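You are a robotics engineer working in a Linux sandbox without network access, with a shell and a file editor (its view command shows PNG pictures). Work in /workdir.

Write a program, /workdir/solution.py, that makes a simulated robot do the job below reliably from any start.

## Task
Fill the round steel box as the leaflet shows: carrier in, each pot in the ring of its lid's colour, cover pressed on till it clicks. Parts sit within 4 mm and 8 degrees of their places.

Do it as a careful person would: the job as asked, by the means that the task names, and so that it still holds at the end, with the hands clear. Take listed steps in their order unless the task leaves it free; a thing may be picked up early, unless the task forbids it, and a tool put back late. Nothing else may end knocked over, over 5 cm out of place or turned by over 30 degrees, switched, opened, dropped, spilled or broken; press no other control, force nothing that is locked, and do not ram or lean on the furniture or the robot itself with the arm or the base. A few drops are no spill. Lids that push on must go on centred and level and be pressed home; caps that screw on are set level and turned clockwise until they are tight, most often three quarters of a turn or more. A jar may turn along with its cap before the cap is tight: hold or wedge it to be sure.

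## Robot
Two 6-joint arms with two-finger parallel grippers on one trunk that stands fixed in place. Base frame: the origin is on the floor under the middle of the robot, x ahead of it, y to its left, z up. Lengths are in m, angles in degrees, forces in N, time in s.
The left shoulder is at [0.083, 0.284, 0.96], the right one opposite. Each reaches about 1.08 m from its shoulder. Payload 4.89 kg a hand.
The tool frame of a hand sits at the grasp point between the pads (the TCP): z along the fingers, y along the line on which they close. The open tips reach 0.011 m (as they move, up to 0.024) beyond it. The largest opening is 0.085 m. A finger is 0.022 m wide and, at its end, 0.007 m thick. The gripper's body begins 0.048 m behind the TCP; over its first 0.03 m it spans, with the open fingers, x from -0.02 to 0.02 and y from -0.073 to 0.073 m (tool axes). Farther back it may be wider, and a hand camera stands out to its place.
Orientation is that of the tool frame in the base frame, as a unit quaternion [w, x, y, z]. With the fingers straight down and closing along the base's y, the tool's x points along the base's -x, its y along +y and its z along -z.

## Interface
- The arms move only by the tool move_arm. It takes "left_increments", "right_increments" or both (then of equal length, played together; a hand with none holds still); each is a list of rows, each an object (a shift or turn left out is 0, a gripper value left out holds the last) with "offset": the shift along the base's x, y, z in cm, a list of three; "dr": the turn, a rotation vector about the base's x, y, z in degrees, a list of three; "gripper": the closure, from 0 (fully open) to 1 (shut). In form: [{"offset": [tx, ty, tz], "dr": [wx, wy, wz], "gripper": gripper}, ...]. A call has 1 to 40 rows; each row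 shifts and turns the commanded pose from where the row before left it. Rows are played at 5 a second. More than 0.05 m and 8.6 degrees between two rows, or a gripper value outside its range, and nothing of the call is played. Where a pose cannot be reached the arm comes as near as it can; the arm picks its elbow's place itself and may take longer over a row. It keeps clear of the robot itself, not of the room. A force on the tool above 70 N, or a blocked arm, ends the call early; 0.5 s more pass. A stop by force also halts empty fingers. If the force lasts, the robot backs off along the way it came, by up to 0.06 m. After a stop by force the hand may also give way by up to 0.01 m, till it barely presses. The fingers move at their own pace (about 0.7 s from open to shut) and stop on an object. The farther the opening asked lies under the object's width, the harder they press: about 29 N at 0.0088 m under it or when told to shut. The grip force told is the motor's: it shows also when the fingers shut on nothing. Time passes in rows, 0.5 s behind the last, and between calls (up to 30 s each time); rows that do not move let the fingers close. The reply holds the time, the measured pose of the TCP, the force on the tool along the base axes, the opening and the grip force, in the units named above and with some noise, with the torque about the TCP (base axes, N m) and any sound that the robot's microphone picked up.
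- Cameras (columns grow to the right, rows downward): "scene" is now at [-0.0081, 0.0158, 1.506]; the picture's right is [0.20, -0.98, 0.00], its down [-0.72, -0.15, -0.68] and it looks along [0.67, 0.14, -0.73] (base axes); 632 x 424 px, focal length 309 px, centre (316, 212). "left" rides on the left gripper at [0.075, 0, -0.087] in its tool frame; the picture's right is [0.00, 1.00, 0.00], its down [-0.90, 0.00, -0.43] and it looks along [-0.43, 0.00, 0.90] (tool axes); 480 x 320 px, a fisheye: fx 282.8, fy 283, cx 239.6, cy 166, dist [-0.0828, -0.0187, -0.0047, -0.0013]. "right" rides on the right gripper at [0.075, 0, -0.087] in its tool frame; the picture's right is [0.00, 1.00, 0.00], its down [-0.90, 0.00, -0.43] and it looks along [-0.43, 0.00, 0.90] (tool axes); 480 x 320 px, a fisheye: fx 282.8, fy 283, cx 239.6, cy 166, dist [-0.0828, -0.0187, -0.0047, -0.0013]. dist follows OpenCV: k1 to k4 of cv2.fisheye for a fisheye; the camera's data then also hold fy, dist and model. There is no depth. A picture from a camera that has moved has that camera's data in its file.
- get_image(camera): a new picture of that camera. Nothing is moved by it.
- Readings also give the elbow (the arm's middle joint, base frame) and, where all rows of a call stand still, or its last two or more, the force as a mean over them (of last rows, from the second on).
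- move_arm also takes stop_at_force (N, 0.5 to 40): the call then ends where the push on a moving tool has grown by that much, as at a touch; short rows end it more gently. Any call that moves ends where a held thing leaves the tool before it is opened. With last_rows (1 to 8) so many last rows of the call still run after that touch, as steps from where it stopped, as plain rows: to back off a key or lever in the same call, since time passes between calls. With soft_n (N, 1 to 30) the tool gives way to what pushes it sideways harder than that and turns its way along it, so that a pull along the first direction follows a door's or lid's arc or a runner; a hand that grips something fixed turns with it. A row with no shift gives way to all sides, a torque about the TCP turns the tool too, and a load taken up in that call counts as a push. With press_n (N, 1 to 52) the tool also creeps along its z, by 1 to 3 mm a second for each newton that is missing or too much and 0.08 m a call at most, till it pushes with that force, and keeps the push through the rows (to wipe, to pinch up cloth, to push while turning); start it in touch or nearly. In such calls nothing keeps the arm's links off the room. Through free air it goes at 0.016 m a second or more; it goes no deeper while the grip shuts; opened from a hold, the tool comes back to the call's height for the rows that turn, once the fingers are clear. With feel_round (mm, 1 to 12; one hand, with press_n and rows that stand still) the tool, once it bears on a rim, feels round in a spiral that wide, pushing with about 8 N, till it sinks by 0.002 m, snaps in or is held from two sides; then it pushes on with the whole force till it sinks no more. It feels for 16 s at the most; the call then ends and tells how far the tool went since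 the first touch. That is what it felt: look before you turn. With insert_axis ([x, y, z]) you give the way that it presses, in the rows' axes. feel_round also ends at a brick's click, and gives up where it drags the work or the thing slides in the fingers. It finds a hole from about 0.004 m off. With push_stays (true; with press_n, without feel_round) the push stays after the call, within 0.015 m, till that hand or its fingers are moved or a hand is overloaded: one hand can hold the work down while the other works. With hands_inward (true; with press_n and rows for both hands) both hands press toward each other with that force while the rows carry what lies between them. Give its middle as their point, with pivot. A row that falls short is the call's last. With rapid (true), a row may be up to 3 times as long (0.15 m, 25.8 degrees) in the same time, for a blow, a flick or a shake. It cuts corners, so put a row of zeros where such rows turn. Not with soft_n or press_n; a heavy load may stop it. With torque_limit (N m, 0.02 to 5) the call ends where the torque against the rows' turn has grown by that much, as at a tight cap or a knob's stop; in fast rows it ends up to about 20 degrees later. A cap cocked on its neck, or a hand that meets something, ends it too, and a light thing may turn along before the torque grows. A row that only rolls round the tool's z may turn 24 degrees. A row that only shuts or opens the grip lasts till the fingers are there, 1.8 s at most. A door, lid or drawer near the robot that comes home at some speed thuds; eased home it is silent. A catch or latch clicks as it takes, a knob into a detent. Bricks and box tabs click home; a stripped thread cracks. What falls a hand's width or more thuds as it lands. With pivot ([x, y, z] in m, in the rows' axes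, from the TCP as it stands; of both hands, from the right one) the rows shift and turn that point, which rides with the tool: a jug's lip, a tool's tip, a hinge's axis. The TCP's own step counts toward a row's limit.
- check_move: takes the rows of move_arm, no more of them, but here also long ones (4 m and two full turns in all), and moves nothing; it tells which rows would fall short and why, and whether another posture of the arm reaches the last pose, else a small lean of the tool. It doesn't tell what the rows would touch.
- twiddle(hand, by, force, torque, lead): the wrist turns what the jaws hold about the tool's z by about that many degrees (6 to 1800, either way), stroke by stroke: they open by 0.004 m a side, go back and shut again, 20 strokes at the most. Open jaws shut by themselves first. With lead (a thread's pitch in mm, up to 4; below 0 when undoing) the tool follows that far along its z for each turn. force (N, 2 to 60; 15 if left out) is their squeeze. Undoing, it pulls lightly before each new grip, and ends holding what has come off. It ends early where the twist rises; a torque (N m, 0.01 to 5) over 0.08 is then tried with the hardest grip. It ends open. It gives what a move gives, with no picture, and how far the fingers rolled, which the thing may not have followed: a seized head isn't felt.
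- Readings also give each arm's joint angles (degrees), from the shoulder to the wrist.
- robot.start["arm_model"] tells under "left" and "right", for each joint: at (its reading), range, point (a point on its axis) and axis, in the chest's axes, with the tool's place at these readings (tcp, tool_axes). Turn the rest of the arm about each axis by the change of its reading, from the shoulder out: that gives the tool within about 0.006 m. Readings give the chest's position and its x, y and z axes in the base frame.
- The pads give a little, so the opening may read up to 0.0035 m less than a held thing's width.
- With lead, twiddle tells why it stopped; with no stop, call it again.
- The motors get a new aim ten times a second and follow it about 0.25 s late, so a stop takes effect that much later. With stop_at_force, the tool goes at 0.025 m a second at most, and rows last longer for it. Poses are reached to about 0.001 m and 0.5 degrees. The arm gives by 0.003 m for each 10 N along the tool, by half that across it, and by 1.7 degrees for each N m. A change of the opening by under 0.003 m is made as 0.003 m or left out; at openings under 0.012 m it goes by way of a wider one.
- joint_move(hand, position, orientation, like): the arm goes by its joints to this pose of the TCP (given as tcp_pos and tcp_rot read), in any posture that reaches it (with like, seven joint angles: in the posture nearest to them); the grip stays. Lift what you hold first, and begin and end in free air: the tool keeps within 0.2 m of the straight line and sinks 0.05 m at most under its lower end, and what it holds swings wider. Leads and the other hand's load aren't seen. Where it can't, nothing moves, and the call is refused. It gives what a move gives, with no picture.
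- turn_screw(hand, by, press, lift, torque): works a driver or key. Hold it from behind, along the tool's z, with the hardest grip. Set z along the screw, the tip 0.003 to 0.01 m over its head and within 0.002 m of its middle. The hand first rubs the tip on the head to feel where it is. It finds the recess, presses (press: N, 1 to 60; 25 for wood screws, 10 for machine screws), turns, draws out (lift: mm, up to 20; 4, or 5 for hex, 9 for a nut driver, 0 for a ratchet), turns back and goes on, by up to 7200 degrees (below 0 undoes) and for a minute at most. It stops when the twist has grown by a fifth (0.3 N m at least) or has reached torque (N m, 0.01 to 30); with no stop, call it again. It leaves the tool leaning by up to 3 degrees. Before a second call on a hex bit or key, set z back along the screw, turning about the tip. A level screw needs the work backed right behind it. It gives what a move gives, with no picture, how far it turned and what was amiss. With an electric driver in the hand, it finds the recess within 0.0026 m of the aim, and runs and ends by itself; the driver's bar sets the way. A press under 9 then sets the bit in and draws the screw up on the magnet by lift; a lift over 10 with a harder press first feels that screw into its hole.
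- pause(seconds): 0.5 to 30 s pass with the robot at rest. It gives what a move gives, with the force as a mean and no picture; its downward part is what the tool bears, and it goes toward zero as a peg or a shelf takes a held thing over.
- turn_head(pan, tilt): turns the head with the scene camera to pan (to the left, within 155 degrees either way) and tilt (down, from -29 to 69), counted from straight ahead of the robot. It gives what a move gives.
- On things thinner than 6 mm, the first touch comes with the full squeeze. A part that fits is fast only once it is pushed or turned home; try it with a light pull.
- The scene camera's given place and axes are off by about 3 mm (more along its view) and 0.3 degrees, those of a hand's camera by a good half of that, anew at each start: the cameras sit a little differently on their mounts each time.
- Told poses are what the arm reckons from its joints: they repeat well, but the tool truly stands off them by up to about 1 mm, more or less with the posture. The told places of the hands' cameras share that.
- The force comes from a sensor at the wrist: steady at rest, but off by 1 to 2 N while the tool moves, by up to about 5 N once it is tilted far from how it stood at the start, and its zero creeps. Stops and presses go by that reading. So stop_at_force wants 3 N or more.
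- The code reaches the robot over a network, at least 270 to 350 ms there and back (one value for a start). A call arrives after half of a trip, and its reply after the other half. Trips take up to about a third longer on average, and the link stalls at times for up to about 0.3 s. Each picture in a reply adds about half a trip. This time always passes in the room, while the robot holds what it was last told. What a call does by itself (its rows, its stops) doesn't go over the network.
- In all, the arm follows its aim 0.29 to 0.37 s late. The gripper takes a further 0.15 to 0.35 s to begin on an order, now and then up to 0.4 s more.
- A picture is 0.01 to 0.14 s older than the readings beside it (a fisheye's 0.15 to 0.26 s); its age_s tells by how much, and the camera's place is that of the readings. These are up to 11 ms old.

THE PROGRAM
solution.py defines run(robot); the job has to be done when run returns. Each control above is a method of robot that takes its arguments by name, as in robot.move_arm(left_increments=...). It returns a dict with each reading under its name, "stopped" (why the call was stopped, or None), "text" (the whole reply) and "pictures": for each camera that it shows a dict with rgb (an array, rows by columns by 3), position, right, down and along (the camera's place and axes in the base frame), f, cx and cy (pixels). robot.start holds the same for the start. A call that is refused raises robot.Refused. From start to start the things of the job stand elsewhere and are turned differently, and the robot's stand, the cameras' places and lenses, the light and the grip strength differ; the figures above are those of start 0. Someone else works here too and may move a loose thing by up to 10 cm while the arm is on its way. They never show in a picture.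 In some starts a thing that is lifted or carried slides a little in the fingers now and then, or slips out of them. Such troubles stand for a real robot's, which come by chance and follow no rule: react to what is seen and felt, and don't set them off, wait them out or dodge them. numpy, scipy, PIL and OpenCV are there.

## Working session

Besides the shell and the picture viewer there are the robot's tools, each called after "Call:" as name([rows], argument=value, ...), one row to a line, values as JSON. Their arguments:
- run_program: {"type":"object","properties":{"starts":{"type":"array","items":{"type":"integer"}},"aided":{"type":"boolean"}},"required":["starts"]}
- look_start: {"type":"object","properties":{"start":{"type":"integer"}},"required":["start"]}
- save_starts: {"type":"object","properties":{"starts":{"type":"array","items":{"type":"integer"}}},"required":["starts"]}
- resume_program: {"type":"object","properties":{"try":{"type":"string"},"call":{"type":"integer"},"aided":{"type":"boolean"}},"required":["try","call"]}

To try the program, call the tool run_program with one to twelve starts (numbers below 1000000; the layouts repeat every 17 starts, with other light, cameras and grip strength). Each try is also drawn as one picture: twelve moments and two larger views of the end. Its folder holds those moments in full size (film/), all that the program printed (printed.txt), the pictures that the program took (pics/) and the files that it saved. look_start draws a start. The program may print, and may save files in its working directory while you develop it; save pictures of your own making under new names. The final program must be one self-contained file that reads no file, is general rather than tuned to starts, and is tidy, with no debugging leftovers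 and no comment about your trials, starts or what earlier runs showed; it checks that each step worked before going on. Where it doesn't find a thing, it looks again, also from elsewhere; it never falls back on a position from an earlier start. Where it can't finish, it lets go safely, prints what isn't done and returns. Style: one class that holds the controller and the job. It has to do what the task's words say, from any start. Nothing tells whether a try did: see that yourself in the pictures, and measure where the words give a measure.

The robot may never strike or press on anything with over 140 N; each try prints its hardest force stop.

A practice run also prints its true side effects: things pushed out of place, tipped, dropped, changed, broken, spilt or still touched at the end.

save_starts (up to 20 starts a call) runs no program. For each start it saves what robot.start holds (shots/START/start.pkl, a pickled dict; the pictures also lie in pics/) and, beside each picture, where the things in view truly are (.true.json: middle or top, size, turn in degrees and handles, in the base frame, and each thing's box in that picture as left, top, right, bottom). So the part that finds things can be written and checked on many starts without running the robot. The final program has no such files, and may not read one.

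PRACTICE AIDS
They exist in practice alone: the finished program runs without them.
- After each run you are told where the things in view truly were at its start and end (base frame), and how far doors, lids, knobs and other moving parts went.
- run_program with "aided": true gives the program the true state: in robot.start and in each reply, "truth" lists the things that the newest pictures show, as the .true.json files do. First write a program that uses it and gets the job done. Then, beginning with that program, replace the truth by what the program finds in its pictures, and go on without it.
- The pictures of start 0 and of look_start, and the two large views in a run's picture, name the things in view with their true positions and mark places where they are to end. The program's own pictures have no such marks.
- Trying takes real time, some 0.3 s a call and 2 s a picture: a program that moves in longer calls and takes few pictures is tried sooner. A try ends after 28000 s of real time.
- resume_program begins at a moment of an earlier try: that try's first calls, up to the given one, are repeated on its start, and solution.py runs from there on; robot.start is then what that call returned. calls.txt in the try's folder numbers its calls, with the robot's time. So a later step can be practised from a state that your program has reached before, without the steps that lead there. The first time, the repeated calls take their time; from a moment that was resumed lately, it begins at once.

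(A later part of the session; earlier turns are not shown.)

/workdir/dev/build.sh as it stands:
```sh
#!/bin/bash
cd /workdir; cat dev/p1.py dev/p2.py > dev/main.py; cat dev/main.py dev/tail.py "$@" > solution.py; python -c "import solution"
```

```bash
cd /workdir; sed -n 1,420p dev/p2.py
```

```text
# ---------------------------------------------------------------- the job

class SpiceBoxJob:
    """Finds the parts, fits them one by one and checks the box after each."""

    def __init__(self, robot):
        self.robot = robot
        self.readings = robot.start
        self.aim = {hand: self.tool(hand) for hand in HANDS}
        self.camera_shift = {hand: (camera_pose(robot.start['pictures'][hand]) - self.tool(hand) @ CAMERA_MOUNT)[:3, 3]
                             for hand in HANDS}
        self.mounts = {}       # how each calibrated camera sits off its nominal place
        self.hand = 'left'     # the working hand; the other one is parked
        self.table = USUAL_TABLE_HEIGHT
        self.back = 0.0        # heading toward the leaflet
        self.depths = None     # the table's front edge and the leaflet's foot, along that heading
        self.parts = {}        # poses as last seen
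        self.lost = set()      # parts that are no longer where they were last seen
        self.vacated = []      # places on the table from which a part was taken
        self.held = None
        self.clicked = False
        self.done = []

    # ------------------------------------------------------------ controller

    def tool(self, hand):
        w, x, y, z = self.readings[hand + '_tcp_rot']
        return frame(self.readings[hand + '_tcp_pos'], Rotation.from_quat([x, y, z, w]).as_matrix())

    def opening(self):
        return self.readings[self.hand + '_grip_width']

    def play(self, rows, **options):
        """Play rows on the working hand; tells whether they were stopped."""
        for first in range(0, len(rows), 40):
            self.readings = self.robot.move_arm(**{self.hand + '_increments': rows[first:first + 40]}, **options)
            self.clicked |= any(sound in str(self.readings.get('heard')) for sound in ('snap', 'click'))
            if self.readings['stopped']:
                self.aim[self.hand] = self.tool(self.hand)
                return True
        return False

    def move(self, target, step=0.035, opening=None, stop_at=None):
        """Go straight to a tool pose; with stop_at, tell whether that force ended the move."""
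        start = self.aim[self.hand]
        path = tool_path(self.hand, start, target, np.linspace(0, 1, 13))
        turn = sum(norm(turn_between(a, b)) for a, b in zip(path, path[1:]))
        count = int(max(norm((target - start)[:3, 3]) / step, turn / 7.5)) + 1
        path = tool_path(self.hand, start, target, np.linspace(0, 1, count + 1))
        rows = [{'offset': (100 * (b - a)[:3, 3]).tolist(), 'dr': turn_between(a, b).tolist()}
                for a, b in zip(path, path[1:])] + [{}]
        if opening is not None:
            rows[0]['gripper'] = 1 - opening / 0.085
        stopped = self.play(rows, **({'stop_at_force': stop_at} if stop_at else {}))
        reached = self.tool(self.hand)
        error = (reached - target)[:3, 3]
        if not stopped and (stop_at or norm(error) < 0.003):
            self.aim[self.hand] = target if stop_at else frame(0.4 * error) @ target
        else:
            self.aim[self.hand] = reached
        if self.held and self.opening() < self.held.grip.width - 0.008:
            name, self.held = self.held.name, None
            self.parts[name] = frame(np.append(reached[:2, 3], self.table))
            self.lost.add(name)
            raise RuntimeError(f'{name} slipped out of the fingers')
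        if not stop_at and (stopped or norm(error) > 0.02):
            raise RuntimeError('the arm did not get where it was sent')
        return stopped

    def set_opening(self, opening):
        self.play([{'gripper': 1 - opening / 0.085}])

    def withdraw(self):
        """Rise till the fingers are over everything."""
        aim = self.aim[self.hand]
        rise = max(self.table + 0.125, self.clear_height(aim, aim, 0.07) + 0.04) - aim[2, 3]
        if rise > 0:
            self.move(frame(rise * way_out(aim)) @ aim, step=0.02)

    def park(self):
        self.withdraw()
        self.move(parking_pose(self.hand), opening=0.085)

    def travel(self, hand, target, opening):
        """Bring an empty hand to a pose in free air, by a detour if the straight way is not free."""
        if hand != self.hand:
            self.park()
            self.hand = hand
        start, parked = self.aim[hand], parking_pose(hand)
        if not self.way_is_free(hand, start, target):
            middle = tool_path(hand, start, target, [0.5])[0]
            detours = [raised(tool_path(hand, middle, parked, [share])[0], 0.04) for share in (0, 0.25, 0.5, 0.75)]
            self.move(next((pose for pose in detours if self.way_is_free(hand, start, pose)
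                            and self.way_is_free(hand, pose, target)), parked))
        self.move(target, opening=opening)

    # ------------------------------------------------------------ room for the hand

    def clearance(self, hand, tools, opening, parts):
        """The least gap between the hand at these poses and the table, the leaflet or these parts."""
        spheres = hand_spheres(opening)
        centres = spheres[:, :3] @ np.swapaxes(tools[..., :3, :3], -1, -2) + tools[..., None, :3, 3]
        centres = np.concatenate([centres, posture(hand, tools).wrist[..., None, :]], -2)
        gaps = centres[..., 2] - self.table
        if self.depths:
            leaflet = self.depths[1] + np.minimum(0.35 * gaps, 0.1)
            gaps = np.minimum(gaps, leaflet - centres @ unit(self.back))
        for name, pose in parts.items():
            local = apply(inv(pose), centres)
            r, z = norm(local[..., :2], axis=-1), local[..., 2]
            for inner, outer, bottom, top in PARTS[name].solids:
                gaps = np.minimum(gaps, np.hypot(r - np.clip(r, inner, outer), z - np.clip(z, bottom, top)))
        return (gaps - np.append(spheres[:, 3], 0.065)).min(-1)

    def way_is_free(self, hand, start, end, without=None):
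        path = tool_path(hand, start, end, np.linspace(0.05, 0.95, 19))
        parts = {name: pose for name, pose in self.parts.items() if name != without}
        return posture(hand, path).reachable.all() and self.clearance(hand, path, 0.07, parts).min() > 0.005

    def clear_height(self, start, end, radius, without=None):
        """The height of the highest part within radius of the way between two poses."""
        way = np.linspace(start[:2, 3], end[:2, 3], 40)
        corners = [solid_corners(pose, solid) for name, pose in self.parts.items() if name != without
                   for solid in PARTS[name].solids if norm(way - pose[:2, 3], axis=1).min() < radius + solid[1] + 0.02]
        return max([self.table] + [points[:, 2].max() for points in corners])

    # ------------------------------------------------------------ looking

    def look(self):
        """A view from the working hand's camera."""
        picture = self.robot.get_image(camera=self.hand)['pictures'][self.hand]
        camera = frame(-self.camera_shift[self.hand]) @ camera_pose(picture)
        view = make_view(picture, camera @ self.mounts.get(self.hand, np.eye(4)))
        view.tool = camera @ inv(CAMERA_MOUNT)
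        return masked(view, finger_corners(view.tool, self.opening(), bool(self.held)))

    def gaze(self, point, distance, turn=0, tilt=-10):
        """Look at a point from that distance, with the hand turned and tilted about as asked."""
        turns, tilts = (a.ravel() for a in np.meshgrid(np.arange(0, 360, 10), np.arange(-50, 31, 10)))
        axes = tool_axes(self.back + turns, tilts)
        tools = frame(point - axes @ apply(CAMERA_MOUNT, distance * UP), axes)
        costs = np.abs(tilts - tilt) + 0.3 * np.abs(wrap(turns - turn))
        for hand in sorted(HANDS, key=lambda hand: hand != self.hand):
            fine = posture(hand, tools).reachable & (self.clearance(hand, tools, 0.085, self.parts) > 0.02)
            if fine.any():
                self.travel(hand, tools[fine][costs[fine].argmin()], 0.085)
                return self.look()
        raise RuntimeError('no camera gets there')

    def gaze_at(self, name, distance=0.22, **how):
        return self.gaze(apply(self.parts[name], 0.025 * UP), distance, **how)

    def unhidden(self, name, view):
        """The view without what the other parts hide of the box or the carrier."""
        if name not in ('box', 'carrier'):
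            return view
        hulls = [solid_corners(pose, PARTS[other].solids[0]) for other, pose in self.parts.items() if other in RINGS]
        if 'carrier' in self.parts and name == 'box':
            hulls += [solid_corners(self.parts['carrier'], solid) for solid in PARTS['carrier'].solids]
        return masked(view, hulls)

    def rests_level(self, pose):
        """Whether a pose is upright on the table or on the box's floor."""
        return lean(pose) < 0.01 and pose[2, 3] < self.table + BOX_FLOOR + 1e-4

    def astray(self, name):
        """Whether a part neither stands on the table nor sits in its place."""
        pose = self.parts[name]
        return not self.in_place(name) and (not self.rests_level(pose) or apart(pose, self.parts['box']) < 0.09)

    def confirm(self, name, view, least):
        """Fit a part where it is thought to be, and keep the fit if at least that share of its edges is met."""
        pose, turn = self.parts[name], 3 * (name == 'carrier')
        if self.rests_level(pose):
            spread, reaches = [0.005, 0.005, 0, 0, 0, turn], (5, 3, 2, 2)
        elif name in RINGS:
            spread, reaches, least = [0.001] * 3 + [1] * 3, (2, 2), min(least, 0.4)
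        else:
            spread, reaches, least = [0.003] * 3 + [2, 2, turn], (5, 3, 2, 2), min(least, 0.5)
        fit = refine([self.unhidden(name, view)], PARTS[name].edges, pose, spread, reaches)
        good = fit.share > least and fit.count > 25
        if good:
            self.parts[name] = fit.pose
        return good

    def note_pots(self, view, centre, half):
        """Note the pots that stand on the table within half of centre; gives their colours."""
        best = {}
        for _, guess in candidates(view, pot_edges, frame(np.append(centre[:2], self.table)), half, 0.002, 20):
            fit = refine([view], pot_edges, guess, [0.005, 0.005], (3, 2, 2))
            name, clarity = lid_colour(view, fit.pose) if fit.share > 0.5 else (None, 0)
            if name and name not in self.done and clarity * fit.share > best.get(name, (0,))[0]:
                best[name] = clarity * fit.share, fit.pose
        self.parts.update({name: pose for name, (_, pose) in best.items()})
        return list(best)

    def spot(self, name, view, centre, half, least):
        """Search a view for a part that stands on the table within half of centre, and note its pose."""
        if name in RINGS:
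            return name in self.note_pots(view, centre, half)
        by_hand = view.fisheye is not None
        edges, turns = PARTS[name].edges, range(0, 60, 10) if name == 'carrier' else [0]
        guesses = [spun(frame(np.append(centre[:2], self.table)), turn) for turn in turns]
        spread = [0.01, 0.01, 0.01 * (by_hand and self.hand not in self.mounts), 0, 0, 10 * (name == 'carrier')]
        fit = best_fit(view, edges, guesses, half, 0.003, spread, reaches=(10, 7, 5, 3, 2, 2) if by_hand else (3, 2, 2))
        if name == 'carrier' and by_hand:
            pose = sort_rings(view, fit.pose)
            fit = pose is not None and refine([view], edges, pose, spread)
        if fit and fit.share > least and fit.count > 60:
            self.parts[name] = raised(fit.pose, self.table - fit.pose[2, 3])
            return True
        return False

    def pot_clues(self, name, view):
        """Points on the table or in the box at which a view hints at a fallen pot."""
        box = self.parts['box'][:3, 3]
        depth, side = np.meshgrid(np.arange(*self.depths, 0.004), np.arange(-0.7, 0.45, 0.004))
        points = (depth.reshape(-1, 1) - box @ unit(self.back)) * unit(self.back) + side.reshape(-1, 1) * unit(self.back + 90)
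        inside = norm(points, axis=1) < 0.095
        hulls = {other: solid_corners(pose, PARTS[other].solids[0]) for other, pose in self.parts.items()
                 if other in (*RINGS, 'box') and other != name}
        spots = lid_spots(masked(view, hulls.values()), name, box + points[~inside] + 0.025 * UP)
        del hulls['box']
        spots += lid_spots(masked(view, hulls.values()), name, box + points[inside] + 0.055 * UP)
        return [point for _, point in sorted(spots, key=lambda spot: -spot[0])]

    def spot_fallen(self, name, point):
        """Look at a point from two sides for a part that rests there anyhow, and note its pose."""
        views = [self.gaze(point, 0.22, turn, 0) for turn in (90, -30)]
        pose = (fallen_pot if name in RINGS else fallen_disc)(views, name, np.append(point[:2], self.table))
        if pose is None:
            return False
        if lean(pose) < 4 and pose[2, 3] < self.table + 0.003 and apart(pose, self.parts['box']) > 0.1:
            pose = frame(np.append(pose[:2, 3], self.table), levelled(pose)[:3, :3])
        self.parts[name] = pose
        return True

    def lookouts(self, name=None):
        """Points to search from, with the hand's turn: a part's last place, then all along the table."""
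        stops = [(self.parts[name][:3, 3], turn) for turn in (0, 90)] if name in self.parts else []
        side = self.parts['box'][:3, 3] @ unit(self.back + 90)
        for depth, turn in ((self.depths[0] + 0.11, 0), (self.depths[1] - 0.1, 0), (self.depths[0] + 0.16, -90)):
            stops += [(depth * unit(self.back) + (side + shift) * unit(self.back + 90) + self.table * UP, turn)
                      for shift in (0.16, -0.16, -0.4)]
        return stops

    def find(self, name):
        """Search for a part from one place after another, and make sure of it from close by."""
        self.lost.add(name)
        checked = []
        for point, turn in self.lookouts(name):
            with suppress(RuntimeError):
                view = self.gaze(point, 0.32, turn)
                found = (self.spot(name, view, point, 0.24, 0.5)
                         and self.spot(name, self.gaze_at(name), self.parts[name][:3, 3], 0.04, 0.5 if name == 'box' else 0.65))
                if not found and name != 'box' and self.hand in self.mounts:
                    clues = self.pot_clues(name, view) if name in RINGS else [point + 0.04 * UP]
                    clues = [clue for clue in clues if sum(norm(clue - old) < 0.03 for old in checked) < 2][:2]
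                    checked += clues
                    found = any(self.spot_fallen(name, clue) for clue in clues)
                if found:
                    self.lost.remove(name)
                    return
        raise RuntimeError(f'{name} was not found')

    def scan_room(self):
        """Find the box, the carrier, the cover, the leaflet and the table's edge with the head."""
        pan, tilt = self.readings['head pan, tilt']
        for turn in (0, 25, -25, 55, -55):
            if turn:
                self.readings = self.robot.turn_head(pan=pan + turn, tilt=tilt)
            picture = self.robot.get_image(camera='scene')['pictures']['scene']
            view = make_view(picture, camera_pose(picture))
            eye, along = view.pose[:3, 3], view.pose[:3, 2]
            for rise in (0, -0.04, 0.04, -0.08, 0.08):
                self.table, self.parts = USUAL_TABLE_HEIGHT + rise, {}
                centre = eye + along * (self.table - eye[2]) / along[2]
                if self.spot('carrier', view, centre, 0.45, 0.5):
                    rest = masked(view, [solid_corners(self.parts['carrier'], (0, 0.1, 0, 0.03))])
                    if self.spot('box', rest, centre, 0.45, 0.6):
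                        self.spot('cover', rest, centre, 0.45, 0.5)
                        return self.take_bearings(view)
        raise RuntimeError('the box and the carrier were not found')

    def take_bearings(self, view):
        """The leaflet's foot tells the back of the table; its front edge gives the exact heading."""
        box = self.parts['box'][:3, 3]
        back, to_leaflet, _ = straight_edge(view, box, np.arange(-180, 180, 2), np.arange(0.1, 0.26, 0.002), 0.12,
                                            lambda step: step[..., 2])
        front, to_edge, _ = straight_edge(view, box, back + np.arange(174, 186.1, 0.5), np.arange(0.12, 0.5, 0.002),
                                          0.3, lambda step: norm(step, axis=-1))
        self.back = wrap(front + 180)
        self.depths = box @ unit(self.back) - to_edge, box @ unit(self.back) + to_leaflet

    def calibrate(self, hand, name):
        """Learn how a camera sits on its hand from several views of one part; the first gives the table's height."""
        first = not self.mounts
        for _ in range(3):
            views = []
            for turn, tilt in ((0, 0), (90, 0), (180, -30), (-90, 0)):
                if hand != self.hand:
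                    self.travel(hand, parking_pose(hand), 0.085)
                view = self.gaze_at(name, 0.21, turn=turn, tilt=tilt)
                before = self.parts[name]
                if not self.spot(name, self.unhidden(name, view), before[:3, 3], 0.05, 0.3):
                    self.find(name)
                elif self.hand == hand:
                    views = [] if apart(before, self.parts[name]) > 0.015 else views
                    views.append(self.unhidden(name, view))
            if len(views) < 3:
                continue
            spread = [0.01, 0.01, 0.02 * first, 0, 0, 3 * (name == 'carrier')] + [0.003] * 3 + [0.05] * 3
            fit = refine(views, PARTS[name].edges, self.parts[name], spread, (12, 9, 7, 5, 3, 2, 2))
            if fit.share > 0.75:
                self.mounts[hand] = fit.mount
                self.table = fit.pose[2, 3]
                self.parts[name] = fit.pose
                for pose in self.parts.values() if first else ():
                    pose[2, 3] = self.table
                return
        raise RuntimeError(f'the {hand} camera could not be calibrated')

    def inspect(self):
        """Look into the box, from more sides if need be, and note which parts are in their places."""
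        if any(name in self.lost or self.astray(name) for name in ('carrier', 'cover') if name in self.parts):
            return
        expected = [name for name in ORDER if self.in_place(name)]
        views = {}

        def seen_from(turn, name):
            if turn not in views:
                views[turn] = self.gaze_at('box', 0.24, turn=turn, tilt=-20)
            return self.confirm(name, views[turn], 0.45)

        for name in ['cover'] if 'cover' in expected else ['box', *expected]:
            if name != 'box':
                self.parts[name] = self.place_of(name)
            if not any(seen_from(turn, name) for turn in (0, 90, -90)):
                self.done = [other for other in self.done if other != name]
                views.clear()
                self.find(name)
        self.done = [name for name in ORDER if self.in_place(name) and (name != 'cover' or self.clicked)]

    # ------------------------------------------------------------ planning

    def place_of(self, name):
        """The pose in which a part is to end."""
        if name in RINGS:
            return self.parts['carrier'] @ frame(RING_PITCH * unit(RINGS[name]))
        height = BOX_FLOOR if name == 'carrier' else COVER_SEAT
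        return frame(self.parts['box'][:3, 3] + height * UP, turned([0, 0, self.back - RINGS['white']]))

    def in_place(self, name):
        """Whether a part is in its place. The carrier is held to less once it has pots in it."""
        if name not in self.parts or name in self.lost:
            return False
        pose, place = self.parts[name], self.place_of(name)
        if name == 'carrier':
            straight = abs(turn_between(place, pose)[2]) < (8 if any(map(self.in_place, RINGS)) else 3)
        else:
            straight = apart(self.parts['carrier'], self.parts['box']) < 0.01
        return straight and lean(pose) < 3 and norm((pose - place)[:3, 3]) < 0.0045

    def grip_costs(self, hand, name, pose, grip, opening):
        """How awkward each of a grip's poses is with the part at this pose; infinite where it can't be done."""
        tools = pose @ grip.poses
        others = {other: at for other, at in self.parts.items() if other != name}
        parts = others if name in RINGS else {**others, name: pose}
        above = [frame(rise * way_out(tools)) @ tools for rise in (0, 0.015, 0.035, HOVER + 0.015)]
        gap = np.min([self.clearance(hand, poses, opening, parts) for poses in above]
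                     + [self.clearance(hand, tools, grip.width, others)], 0)
        arm = posture(hand, tools)
        fine = arm.reachable & posture(hand, above[-1]).reachable & (gap > 0.001)
        costs = (np.degrees(np.arccos(np.clip(-tools[..., 2, 2], -1, 1))) + 2500 * np.maximum(0.008 - gap, 0)
                 + 0.06 * np.abs(wrap(arm.yaw - self.back)))
        return np.where(fine, costs, np.inf), arm.yaw

    def plan_to(self, name, goal, grip):
        """The easiest way for one hand to take a part with this grip and put it at goal; None if there is none."""
        pose, radius, options = self.parts[name], PARTS[name].solids[0][1], []
        for hand in HANDS:
            pick, pick_yaw = self.grip_costs(hand, name, pose, grip, grip.wide)
            place, place_yaw = self.grip_costs(hand, name, goal, grip, grip.release)
            if hand == self.hand and apart(self.aim[hand], pose) < 0.07:
                turns = norm(turn_between(self.aim[hand], (pose @ grip.poses).reshape(-1, 4, 4)), axis=1)
                pick -= 6 * (turns.reshape(pick.shape) < 6)
            costs = pick[:, :, None] + place[:, None] + 0.05 * np.abs(pick_yaw[:, :, None] - place_yaw[:, None])
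            costs += 15 * (hand != self.hand) + 15 * (hand not in self.mounts)
            if name == 'carrier':
                costs += np.where(np.eye(pick.shape[1]), 0, np.inf)
            for row, i, j in np.transpose(np.unravel_index(np.argsort(costs, None)[:400], costs.shape)):
                if np.isfinite(costs[row, i, j]):
                    options.append((costs[row, i, j], hand, pose @ grip.poses[row, i], goal @ grip.poses[row, j]))
        sag = radius * np.sin(np.radians(min(max(lean(pose), lean(goal)), 90)))
        height = max(self.clear_height(pose, goal, radius, name) + 0.02, self.table + 0.075) + sag
        for _, hand, pick, place in sorted(options, key=lambda option: option[0]):
            over = raised(place, height - goal[2, 3])
            lifted = raised(pick, max(over[2, 3] - pick[2, 3], 0.02))
            if self.way_is_free(hand, lifted, over, name):
                return SimpleNamespace(hand=hand, grip=grip, pick=pick, lifted=lifted, over=over, place=place, goal=goal)
        return None

    def free_places(self, name):
        """Places on the table that parts have left and that are free now, the roomiest first."""
        def room(place):
            depth = place[:3, 3] @ unit(self.back)
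            gaps = [apart(place, pose) - PARTS[other].solids[0][1] for other, pose in self.parts.items() if other != name]
            return min(gaps + [depth - self.depths[0], self.depths[1] - depth]) - max(PARTS[name].solids[0][1], 0.035)

        return sorted((place for place in self.vacated if room(place) > 0), key=room, reverse=True)

    def ways(self, name):
        """Goals and grips for a part, the most wanted first. One that is astray goes to the table first."""
        pose, part = self.parts[name], PARTS[name]
        tilts = np.arange(-45, 21, 5) if lean(pose) < 25 else np.arange(-70, 71, 5)
        grips = [side_grip(name, tilts, wide) for wide in (part.wide, part.release + 0.002)]
        places = [place for place in self.free_places(name) if self.astray(name) or apart(place, pose) > 0.03]
        goals = places if self.astray(name) else [self.place_of(name), *places]
```

```bash
cd /workdir; sed -n 420,1000p dev/p2.py
```

```text
        goals = places if self.astray(name) else [self.place_of(name), *places]
        yield from ((goal, grip) for goal in goals for grip in grips)
        for place in places if lean(pose) > 45 else ():
            for turn in (0, 60, -60):
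                axes = turned(90 * unit(self.back - 90 + turn))
                yield frame(place[:3, 3] + 0.0235 * UP - 0.029 * axes[:, 2], axes), end_grip()

    def plan(self, name):
        for goal, grip in self.ways(name):
            if plan := self.plan_to(name, goal, grip):
                return plan
        raise RuntimeError(f'no hand can take {name} where it is')

    # ------------------------------------------------------------ handling

    def approach(self, name):
        """Hover over a part until a fresh look and the plan for it agree."""
        seen = False
        for _ in range(8):
            if name not in self.parts or name in self.lost:
                self.find(name)
            plan = self.plan(name)
            if plan.hand not in self.mounts:
                self.calibrate(plan.hand, 'box')
                continue
            hover, aim = frame(HOVER * way_out(plan.pick)) @ plan.pick, self.aim[plan.hand]
            if seen and norm((hover - aim)[:3, 3]) < 0.02 and norm(turn_between(aim, hover)) < 12:
                return plan
            self.travel(plan.hand, hover, plan.grip.wide)
            view = self.look()
            centre = self.parts[name][:3, 3]
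            seen = name in self.note_pots(view, centre, 0.13) or self.confirm(name, view, 0.7)
            if not seen and not self.spot(name, view, centre, 0.12, 0.7):
                self.find(name)
        raise RuntimeError(f'{name} could not be approached')

    def take(self, name, plan):
        """Go down round a part, see that it is still there, grip it and note how it lies in the fingers."""
        part, grip, planned = PARTS[name], plan.grip, self.parts[name]
        self.move(frame(0.035 * way_out(plan.pick)) @ plan.pick, opening=grip.wide)
        if self.move(plan.pick, step=0.004, stop_at=5):
            raise RuntimeError(f'the fingers met something on the way to {name}')
        if not self.confirm(name, self.look(), 0.4) or apart(planned, self.parts[name]) > 0.004:
            raise RuntimeError(f'{name} is not between the fingers')
        self.set_opening(0)
        if abs(self.opening() - grip.width) > 0.004:
            self.set_opening(grip.wide)
            raise RuntimeError(f'{name} was not gripped as meant')
        self.held = SimpleNamespace(name=name, grip=grip, edges=part.edges)
        view = self.look()
        pose = refine([view], part.edges, self.parts[name], [0.003, 0.003, 0, 0, 0, name == 'carrier']).pose
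        if name in RINGS and lean(pose) < 45:
            letters = lettering(view, pose)
            self.held.edges = lambda eye: pot_edges(eye) + [letters]
        self.held.pose = inv(view.tool) @ pose
        self.held.share = refine([view], self.held.edges, pose, [0.001] * 3).share
        if self.rests_level(pose) and apart(pose, self.parts['box']) > 0.1:
            self.vacated.append(pose)

    def check_hold(self, view):
        """Measure anew how the held part lies in the fingers, for it may have slid."""
        held = self.held
        expected, pivot = view.tool @ held.pose, PARTS[held.name].grip - 0.01
        tilt, turn = (0.05, 0.5) if held.name in RINGS else (1, held.name == 'carrier')
        fit = refine([view], held.edges, expected, [0.003] * 3 + [tilt, tilt, turn], pivot=pivot)
        if fit.share < 0.88 * held.share:
            guesses = [raised(expected, -drop) for drop in np.arange(-0.006, 0.022, 0.003)]
            slid = best_fit(view, held.edges, guesses, 0.007, 0.0007, [0.003] * 3 + [tilt, tilt, turn], pivot=pivot)
            swung = refine([view], held.edges, slid.pose, [0.003] * 3 + [3, 3, turn], (9, 7, 5, 3, 2, 2), pivot)
            fit = max([fit, slid] + [swung] * int(swung.share > slid.share + 0.08), key=lambda fit: fit.share)
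        if fit.share < 0.6 * held.share:
            raise RuntimeError(f'it is not clear how {held.name} lies in the fingers')
        held.pose = inv(view.tool) @ fit.pose
        self.parts[held.name] = fit.pose

    def line_up(self, name):
        """Look at the held part and its place; gives the tool pose that puts the one on the other."""
        view = self.look()
        self.check_hold(view)
        if name == 'carrier':
            fit = refine([self.unhidden('box', view)], box_edges, self.parts['box'], [0.0003, 0.0003], (3, 2))
            there = fit.count < 12 or fit.share > 0.3
        else:
            there = (name in RINGS and self.confirm('carrier', view, 0.5)) or self.confirm('box', view, 0.4)
        if not there:
            raise RuntimeError('the box is not where it was')
        goal = self.place_of(name)
        if name != 'carrier':
            goal = frame(goal[:3, 3], levelled(self.parts[name])[:3, :3])
        lag = (view.tool - self.aim[self.hand])[:3, 3]
        return frame(-lag) @ goal @ inv(self.held.pose)

    def insert(self, name):
        """Lower the held part into its place, lining it up anew wherever it meets something early."""
        entry = PARTS[name].entry
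        target = self.line_up(name)
        for _ in range(5):
            above = raised(target, max(entry, (self.aim[self.hand] - target)[2, 3]))
            if apart(above, self.aim[self.hand]) > 0.0015:
                self.move(above, step=0.01)
            self.move(raised(target, entry), step=0.005, stop_at=5)
            target, before = self.line_up(name), target
            if norm((target - before)[:3, 3]) > 0.002:
                continue
            self.move(raised(target, entry))
            if not self.move(raised(target, 0.004), step=0.002, stop_at=4):
                self.move(raised(target, -0.005), step=0.001, stop_at=4)
            if abs((self.tool(self.hand) - target)[2, 3] - 0.001) < 0.0025:
                return
            self.check_hold(self.look())
            if self.in_place(name):
                return
            self.move(raised(self.aim[self.hand], 0.008), step=0.004)
            target = self.line_up(name)
        raise RuntimeError(f'{name} does not go into its place')

    def press_home(self):
        """Press the held cover straight down till it clicks."""
        for force in (20, 32):
            start = self.aim[self.hand]
            if not self.move(raised(start, -0.024), step=0.001, stop_at=force):
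                self.move(start, step=0.005, stop_at=40)
            if self.clicked:
                return
        raise RuntimeError('the cover does not click')

    def set_down(self, target, pose):
        """Lower the hand toward target till the held part stands, at that pose, and let go."""
        if not self.move(raised(target, 0.014), step=0.004, stop_at=4):
            self.move(raised(target, -0.012), step=0.0012, stop_at=4)
        self.parts[self.held.name] = pose
        self.let_go()

    def let_go(self):
        grip, self.held = self.held.grip, None
        self.set_opening(grip.release)
        self.withdraw()

    def fit_part(self, name):
        """One try at bringing a part to its place, or to a free place on the table on the way there."""
        plan = self.approach(name)
        start, seated = self.parts[name], self.in_place(name)
        self.take(name, plan)
        self.clicked = False
        try:
            if not seated:
                self.move(plan.lifted, step=0.02)
                self.move(plan.over, step=0.025)
                if apart(plan.goal, self.parts['box']) > 0.09:
                    return self.set_down(plan.place, plan.goal)
                self.insert(name)
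            if name == 'cover':
                self.press_home()
            self.parts[name] = self.place_of(name)
            self.let_go()
        except RuntimeError:
            if self.held and seated:
                self.let_go()
            elif self.held:
                self.move(raised(self.aim[self.hand], max(0, (plan.over - self.aim[self.hand])[2, 3])), step=0.01)
                self.move(plan.lifted, step=0.025)
                self.set_down(plan.pick, start)
            raise

    def next_part(self, tries):
        """The first part that is not in yet and may go in now; a pot that gives trouble waits for the others."""
        if 'carrier' not in self.done:
            waiting = ['carrier']
        else:
            waiting = [name for name in RINGS if name not in self.done] or ['cover']
        waiting = [name for name in waiting if name not in self.done and tries[name] < 12]
        return min(waiting, key=lambda name: tries[name] // 6, default=None)

    def work(self):
        for hand in reversed(HANDS):
            self.hand = hand
            self.park()
        self.scan_room()
        self.calibrate('left', 'carrier')
        for point, turn in self.lookouts()[:2]:
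            self.note_pots(self.gaze(point, 0.32, turn), point, 0.26)
        self.find('box')
        tries = dict.fromkeys(ORDER, 0)
        while name := self.next_part(tries):
            tries[name] += 1
            for step in (lambda: self.fit_part(name), self.inspect):
                try:
                    step()
                except RuntimeError as trouble:
                    if self.held:
                        raise
                    print(f'Trouble: {trouble}.')
                    self.withdraw()

    def finish(self):
        """Put down whatever is still held and take the hand away."""
        if self.held:
            part = self.aim[self.hand] @ self.held.pose
            drop = self.table - part[2, 3]
            self.set_down(raised(self.aim[self.hand], drop), raised(part, drop))
        self.park()

    def run(self):
        for step in (self.work, self.finish):
            try:
                step()
            except (RuntimeError, self.robot.Refused) as trouble:
                print(f'Stopped: {trouble}.')
        missing = [name for name in ORDER if name not in self.done]
        print(f'Not done: {", ".join(missing)}.' if missing else 'The box is filled and its cover is on.')


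def run(robot):
    SpiceBoxJob(robot).run()
```

```bash
cd /workdir; cat /tmp/t.py; echo -----; cat dev/cases.py; echo -----; cat dev/d3.py; echo ----; cat dev/tail.py; echo ----; cat dev/hook_drop.py; echo ----; cat dev/ev.sh dev/ev.py; ls runs | tail -30
```

```text
import sys,time; sys.path.insert(0,'/workdir/dev')
from cases import *
rng=np.random.default_rng(int(sys.argv[1]))
for k,(run,name,vs,t) in enumerate(cases()):
    if k%2!=int(sys.argv[1])%2: continue
    v,d=vs[0]; j=job_of(d); H={'carrier':.032,'cover':.0345}.get(name,.029); t0=time.time()
    views=[vs[2][0],vs[1][0]]
    if name in RINGS:
        clues=j.pot_clues(name,v)[:3]; out=[]
        for c in clues:
            p=fallen_pot(views,name,np.append(c[:2],j.table))
            out.append((int(norm((c-t['centre'])[:2])*1000),None if p is None else (round(float(lean(p))),round(float(norm(apply(p,H*UP)-t['centre'])*1000),1))))
    else:
        p=fallen_disc(views,name,np.append(np.array(t['centre'][:2])+.05*unit(rng.uniform(0,360))[:2],j.table))
        out=None if p is None else (round(float(lean(p))),round(float(norm(apply(p,H*UP)-t['centre'])*1000),1))
    print(run[-2:],name,t['tilt'],out,f'{time.time()-t0:.0f}s')
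-----
from d3 import *
import re
def cases(pattern='01[23]_*'):
    for run in sorted(glob.glob(f'/workdir/runs/{pattern}')):
        L=open(run+'/log.txt').read().split('\n')
        for i,l in enumerate(L):
            if 'LANDED' in l:
                name=l.split()[1]
                first=[int(x.split()[-1]) for x in L[:i] if x.strip().startswith('look')][-1]
                ns=[first]
                for x in L[i+1:]:
                    if x.strip().startswith('look'): ns.append(int(x.split()[-1]))
                    elif x.strip().startswith('>'): break
                vs=[load(f'{run}/v{n:03d}.pkl') for n in ns]
                yield os.path.basename(run), name, vs, vs[-1][1]['truth'][NAME[name]]
def lean_axes(tilt, head): return turned(tilt*unit(head+90))
-----
import sys, pickle, glob, os
sys.path.insert(0, '/workdir/dev')
import numpy as np, cv2
np.set_printoptions(precision=3, suppress=True, linewidth=200)
from p1 import *
NAME = {'white': 'cashew pot', 'brown': 'almond pot', 'red': 'saffron pot', 'blue': 'cardamom pot', 'yellow': 'turmeric pot', 'green': 'pistachio pot', 'box': 'round steel box', 'carrier': 'pot carrier', 'cover': 'clear cover'}
def load(f):
    d = pickle.load(open(f, 'rb'))
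    v = make_view(d['pic'], d['pose']); v.tool = d['tool']; v.clear = d['clear'].astype(np.float32)
    return v, d
def draw(v, d, items=(), scale=2, label=''):
    im = cv2.resize(np.ascontiguousarray(d['pic']['rgb'][..., ::-1]), None, fx=scale, fy=scale, interpolation=cv2.INTER_CUBIC)
    for edges, pose, col in items:
        for c in edges(apply(inv(pose), v.pose[:3, 3])):
            uv = project(v, apply(pose, c.points))
            if not len(uv): continue
            for p, s in zip(uv, in_sight(v, uv)):
                if s: cv2.circle(im, tuple(np.round((p + .5) * scale - .5).astype(int)), 1, col, -1)
    cv2.putText(im, label, (5, 18), 0, 0.6, (0, 255, 255), 2)
    return im
def tile(ims, cols, out):
    while len(ims) % cols: ims = ims + [0 * ims[0]]
    cv2.imwrite(out, np.vstack([np.hstack(ims[i:i + cols]) for i in range(0, len(ims), cols)]))

def job_of(d, mod=None):
    import main
    j = main.SpiceBoxJob.__new__(main.SpiceBoxJob)
    j.parts = dict(d['parts']); j.table = d['table']; j.back = d['back']; j.depths = d['depths']; j.done = list(d['done']); j.hand = 'left'
    j.mounts = {'left': np.eye(4), 'right': np.eye(4)}; j.aim = {h: parking_pose(h) for h in HANDS}; j.held = None; j.vacated = []; j.lost = set(); j.clicked = False
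    return j
def eul(T): return np.round(Rotation.from_matrix(T[..., :3, :3] * [-1, 1, -1]).as_euler('ZYX', degrees=True) * [1, -1, 1]).astype(int)
if __name__ == '__main__':
    run, cols, scale = sys.argv[1], int(sys.argv[2]), float(sys.argv[3])
    ims = []
    for n in sys.argv[4:]:
        v, d = load(glob.glob(f'/workdir/runs/{run}*/v{int(n):03d}.pkl')[0])
        ims.append(draw(v, d, [(PARTS[k].edges, p, (255, 0, 255)) for k, p in d['parts'].items()] if os.environ.get('O') else [], scale, n))
    tile(ims, cols, '/workdir/m0.png')
----


# ======== dev harness
import pickle as _pk, time as _time, traceback as _tb
np.set_printoptions(precision=4, suppress=True, linewidth=200)
_out = print
def _log(*a): open('log.txt', 'a').write(' '.join(map(str, a)) + '\n')
def print(*a): _log('PRINT', *a); _out(*a)
_S = SimpleNamespace(truth={}, n=0, depth=0, job=None, fits=[])
_NAME = {'white': 'cashew pot', 'brown': 'almond pot', 'red': 'saffron pot', 'blue': 'cardamom pot', 'yellow': 'turmeric pot', 'green': 'pistachio pot', 'box': 'round steel box', 'carrier': 'pot carrier', 'cover': 'clear cover'}
_H = {'box': 0.017, 'carrier': 0.032, 'cover': 0.0345}
class _Proxy:
    def __init__(s, r): s.r = r; s.start = r.start; s.Refused = r.Refused
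    def __getattr__(s, k):
        def f(**kw):
            rep = getattr(s.r, k)(**kw); j = _S.job
            for x in rep.get('truth') or []:
                o = _S.truth.get(x['name'])
                if o and x['name'] in _NAME.values() and not (j.held and _NAME[j.held.name] == x['name']) and (np.abs(np.subtract(x['centre'], o['centre'])).max() > 0.0021 or abs(x['tilt'] - o['tilt']) > 1):
                    _log('  ' * _S.depth, 'TRUTH', x['name'], o['centre'], '->', x['centre'], x['yaw'], x['tilt'])
                _S.truth[x['name']] = x
            if k == 'move_arm':
                h = j.hand
                _log('  ' * _S.depth, f"{rep['time']:.1f}", h[0], len(kw[h + '_increments']), kw.get('stop_at_force', ''), rep[h + '_tcp_pos'], 'F', rep[h + '_force'], 'w', rep[h + '_grip_width'], (rep['stopped'] or '')[:75], rep.get('heard') or '', 'SHORT' if 'reach' in rep['text'] else '')
            if k == 'get_image': _S.n += 1; _S.pic = rep['pictures'][kw['camera']]
            return rep
        return f
def _err(j, name):
    if name not in j.parts or _NAME[name] not in _S.truth: return ''
    t = _S.truth[_NAME[name]]; p = j.parts[name]
    return f"err {np.round((apply(p, _H.get(name, 0.029) * UP) - t['centre']) * 1000, 1)} lean {lean(p):.1f}/{t['tilt']}"
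def _wrap(k):
    f = getattr(SpiceBoxJob, k)
    def g(j, *a, **kw):
        names = [x for x in a if isinstance(x, str)]
        if k == 'check_hold': names = [j.held.name]
        short = k in ('confirm', 'check_hold', 'look', 'spot', 'note_pots', 'plan', 'spot_fallen')
        if not short: _log('  ' * _S.depth, '>', k, *names)
        _S.depth += 1; _S.fits = []; t0 = _time.process_time()
        try: r = f(j, *a, **kw)
        except Exception as e:
            _S.depth -= 1; _log('  ' * _S.depth, '!', k, *names, repr(e), _S.fits[-3:]); raise
        _S.depth -= 1
        if k == 'look':
            _pk.dump({'pic': _S.pic, 'pose': r.pose, 'tool': r.tool, 'clear': r.clear > 0, 'truth': dict(_S.truth), 'parts': dict(j.parts), 'table': j.table, 'done': list(j.done), 'held': j.held and j.held.name, 'back': j.back, 'depths': j.depths}, open(f'v{_S.n:03d}.pkl', 'wb'))
            _log('  ' * _S.depth, 'look', _S.n)
        elif k == 'plan':
            e = lambda T: np.round(Rotation.from_matrix(T[:3, :3] * [-1, 1, -1]).as_euler('ZYX', degrees=True) * [1, -1, 1]).astype(int)
            _log('  ' * _S.depth, 'plan', *names, r.hand, e(r.pick), e(r.place), 'ASIDE' * bool(apart(r.goal, j.parts['box']) > 0.09), r.grip.wide, f'{_time.process_time() - t0:.1f}s')
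        elif k == 'calibrate': _log('  ' * _S.depth, 'CAL', j.mounts[a[0]][:3, 3] * 1000, round(j.table, 4), _S.fits[-1:], _err(j, a[1]), j.back, j.depths)
        elif k == 'inspect': _log('  ' * _S.depth, 'DONE', j.done)
        elif short: _log('  ' * _S.depth, k, *names, r, _S.fits[-3:] if k != 'note_pots' else '', _err(j, names[0]) if names else '', f'{_time.process_time() - t0:.1f}s')
        return r
    setattr(SpiceBoxJob, k, g)
for _k in 'look confirm check_hold spot note_pots plan find calibrate inspect approach take insert press_home set_down let_go fit_part spot_fallen scan_room'.split(): _wrap(_k)
_refine = refine
def refine(*a, **kw):
    r = _refine(*a, **kw); _S.fits.append((round(float(r.share), 2), r.count)); return r
def run(robot):
    j = _S.job = SpiceBoxJob(_Proxy(robot))
    if 'HOOK' in globals(): HOOK(j)
    try: j.run()
    except Exception: _log(_tb.format_exc()); raise
----

def HOOK(job):
    """Practice only: let the held part fall at a chosen point of the carry."""
    import hashlib
    seed = int(hashlib.md5(job.robot.start['pictures']['scene']['rgb'].tobytes()).hexdigest()[:8], 16)
    rng = np.random.default_rng(seed + DROP_SEED)
    todo = {str(n): rng.uniform(*DROP_RANGE) for n in rng.choice(DROP_NAMES, DROP_COUNT, replace=False)}
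    _log('DROPS', todo)
    play, state = job.play, {'k': 0, 'held': None}
    def faulty(rows, **options):
        if job.held and job.held.name in todo and not options and len(rows) > 1:
            if state['held'] is not job.held: state.update(held=job.held, k=0)
            at = todo[job.held.name] - state['k']; state['k'] += 1
            if at < 1:
                name = job.held.name; del todo[name]
                k = int(max(at, 0) * (len(rows) - 1))
                rows = [dict(r) for r in rows[:k + 2]]
                rows[max(k - 1, 0)]['gripper'] = 1 - (job.held.grip.width + 0.016) / 0.085
                _log('FAKE DROP', name, state['k'], k)
                play(rows + [{}]); play([{'gripper': 1}])
                job.aim[job.hand] = job.tool(job.hand)
                return True
        return play(rows, **options)
    job.play = faulty
----
#!/bin/bash
for r in /workdir/runs/$1*; do echo "== $(basename $r)"; grep -E "TRUTH|  ! |False|Trouble|Stopped|Not done|CAL|ASIDE|SHORT|> find|left the tool|Traceback" $r/log.txt | sed -e 's/np.float64//g' -e 's/^ *//' -e 's/(([0-9.]*), ([0-9.]*))//' | cut -c1-${2:-140} | uniq | grep -v "^> find box" ; done
import re,numpy as np,sys
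for d in sys.argv[1:]:
    print('==',d)
    L=open(d+'/log.txt').read().split('\n')
    ref=None
    print(' '.join(l[l.index("'"):-1].replace("'","").replace(' ','') for l in L if l.startswith('plan (')))
    for i,l in enumerate(L):
        if re.search('MOVED|LOST|NO PLAN|left the tool|reach|thud',l): print(i,l[:200])
        m=re.match(r'\s+inhand (\w+) \[(.*)\] (\S+) (\S+)',l)
        if m:
            v=np.array(m[2].split(),float)
            if m[1]=='held': ref=v,float(m[3]),float(m[4])
            elif abs(v[2]-ref[0][2])>1.6 or abs(np.hypot(*v[:2])-np.hypot(*ref[0][:2]))>1.6 or abs(float(m[3])-ref[1])>1.5: print(i,l,ref[0]); ref=v,float(m[3]),float(m[4])
    print('snap' if any('snap' in l for l in L) else 'NO SNAP')
011_start0
011_start10
011_start15
011_start2
011_start3
011_start4
011_start5
011_start7
012_start17
012_start18
012_start19
012_start20
012_start21
012_start22
012_start23
012_start24
012_start25
012_start26
012_start27
012_start28
013_start19
013_start28
013_start29
013_start30
013_start31
013_start32
013_start33
013_start34
013_start35
013_start36
```

```bash
cd /workdir; dev/build.sh
```

```text
(no output)
```

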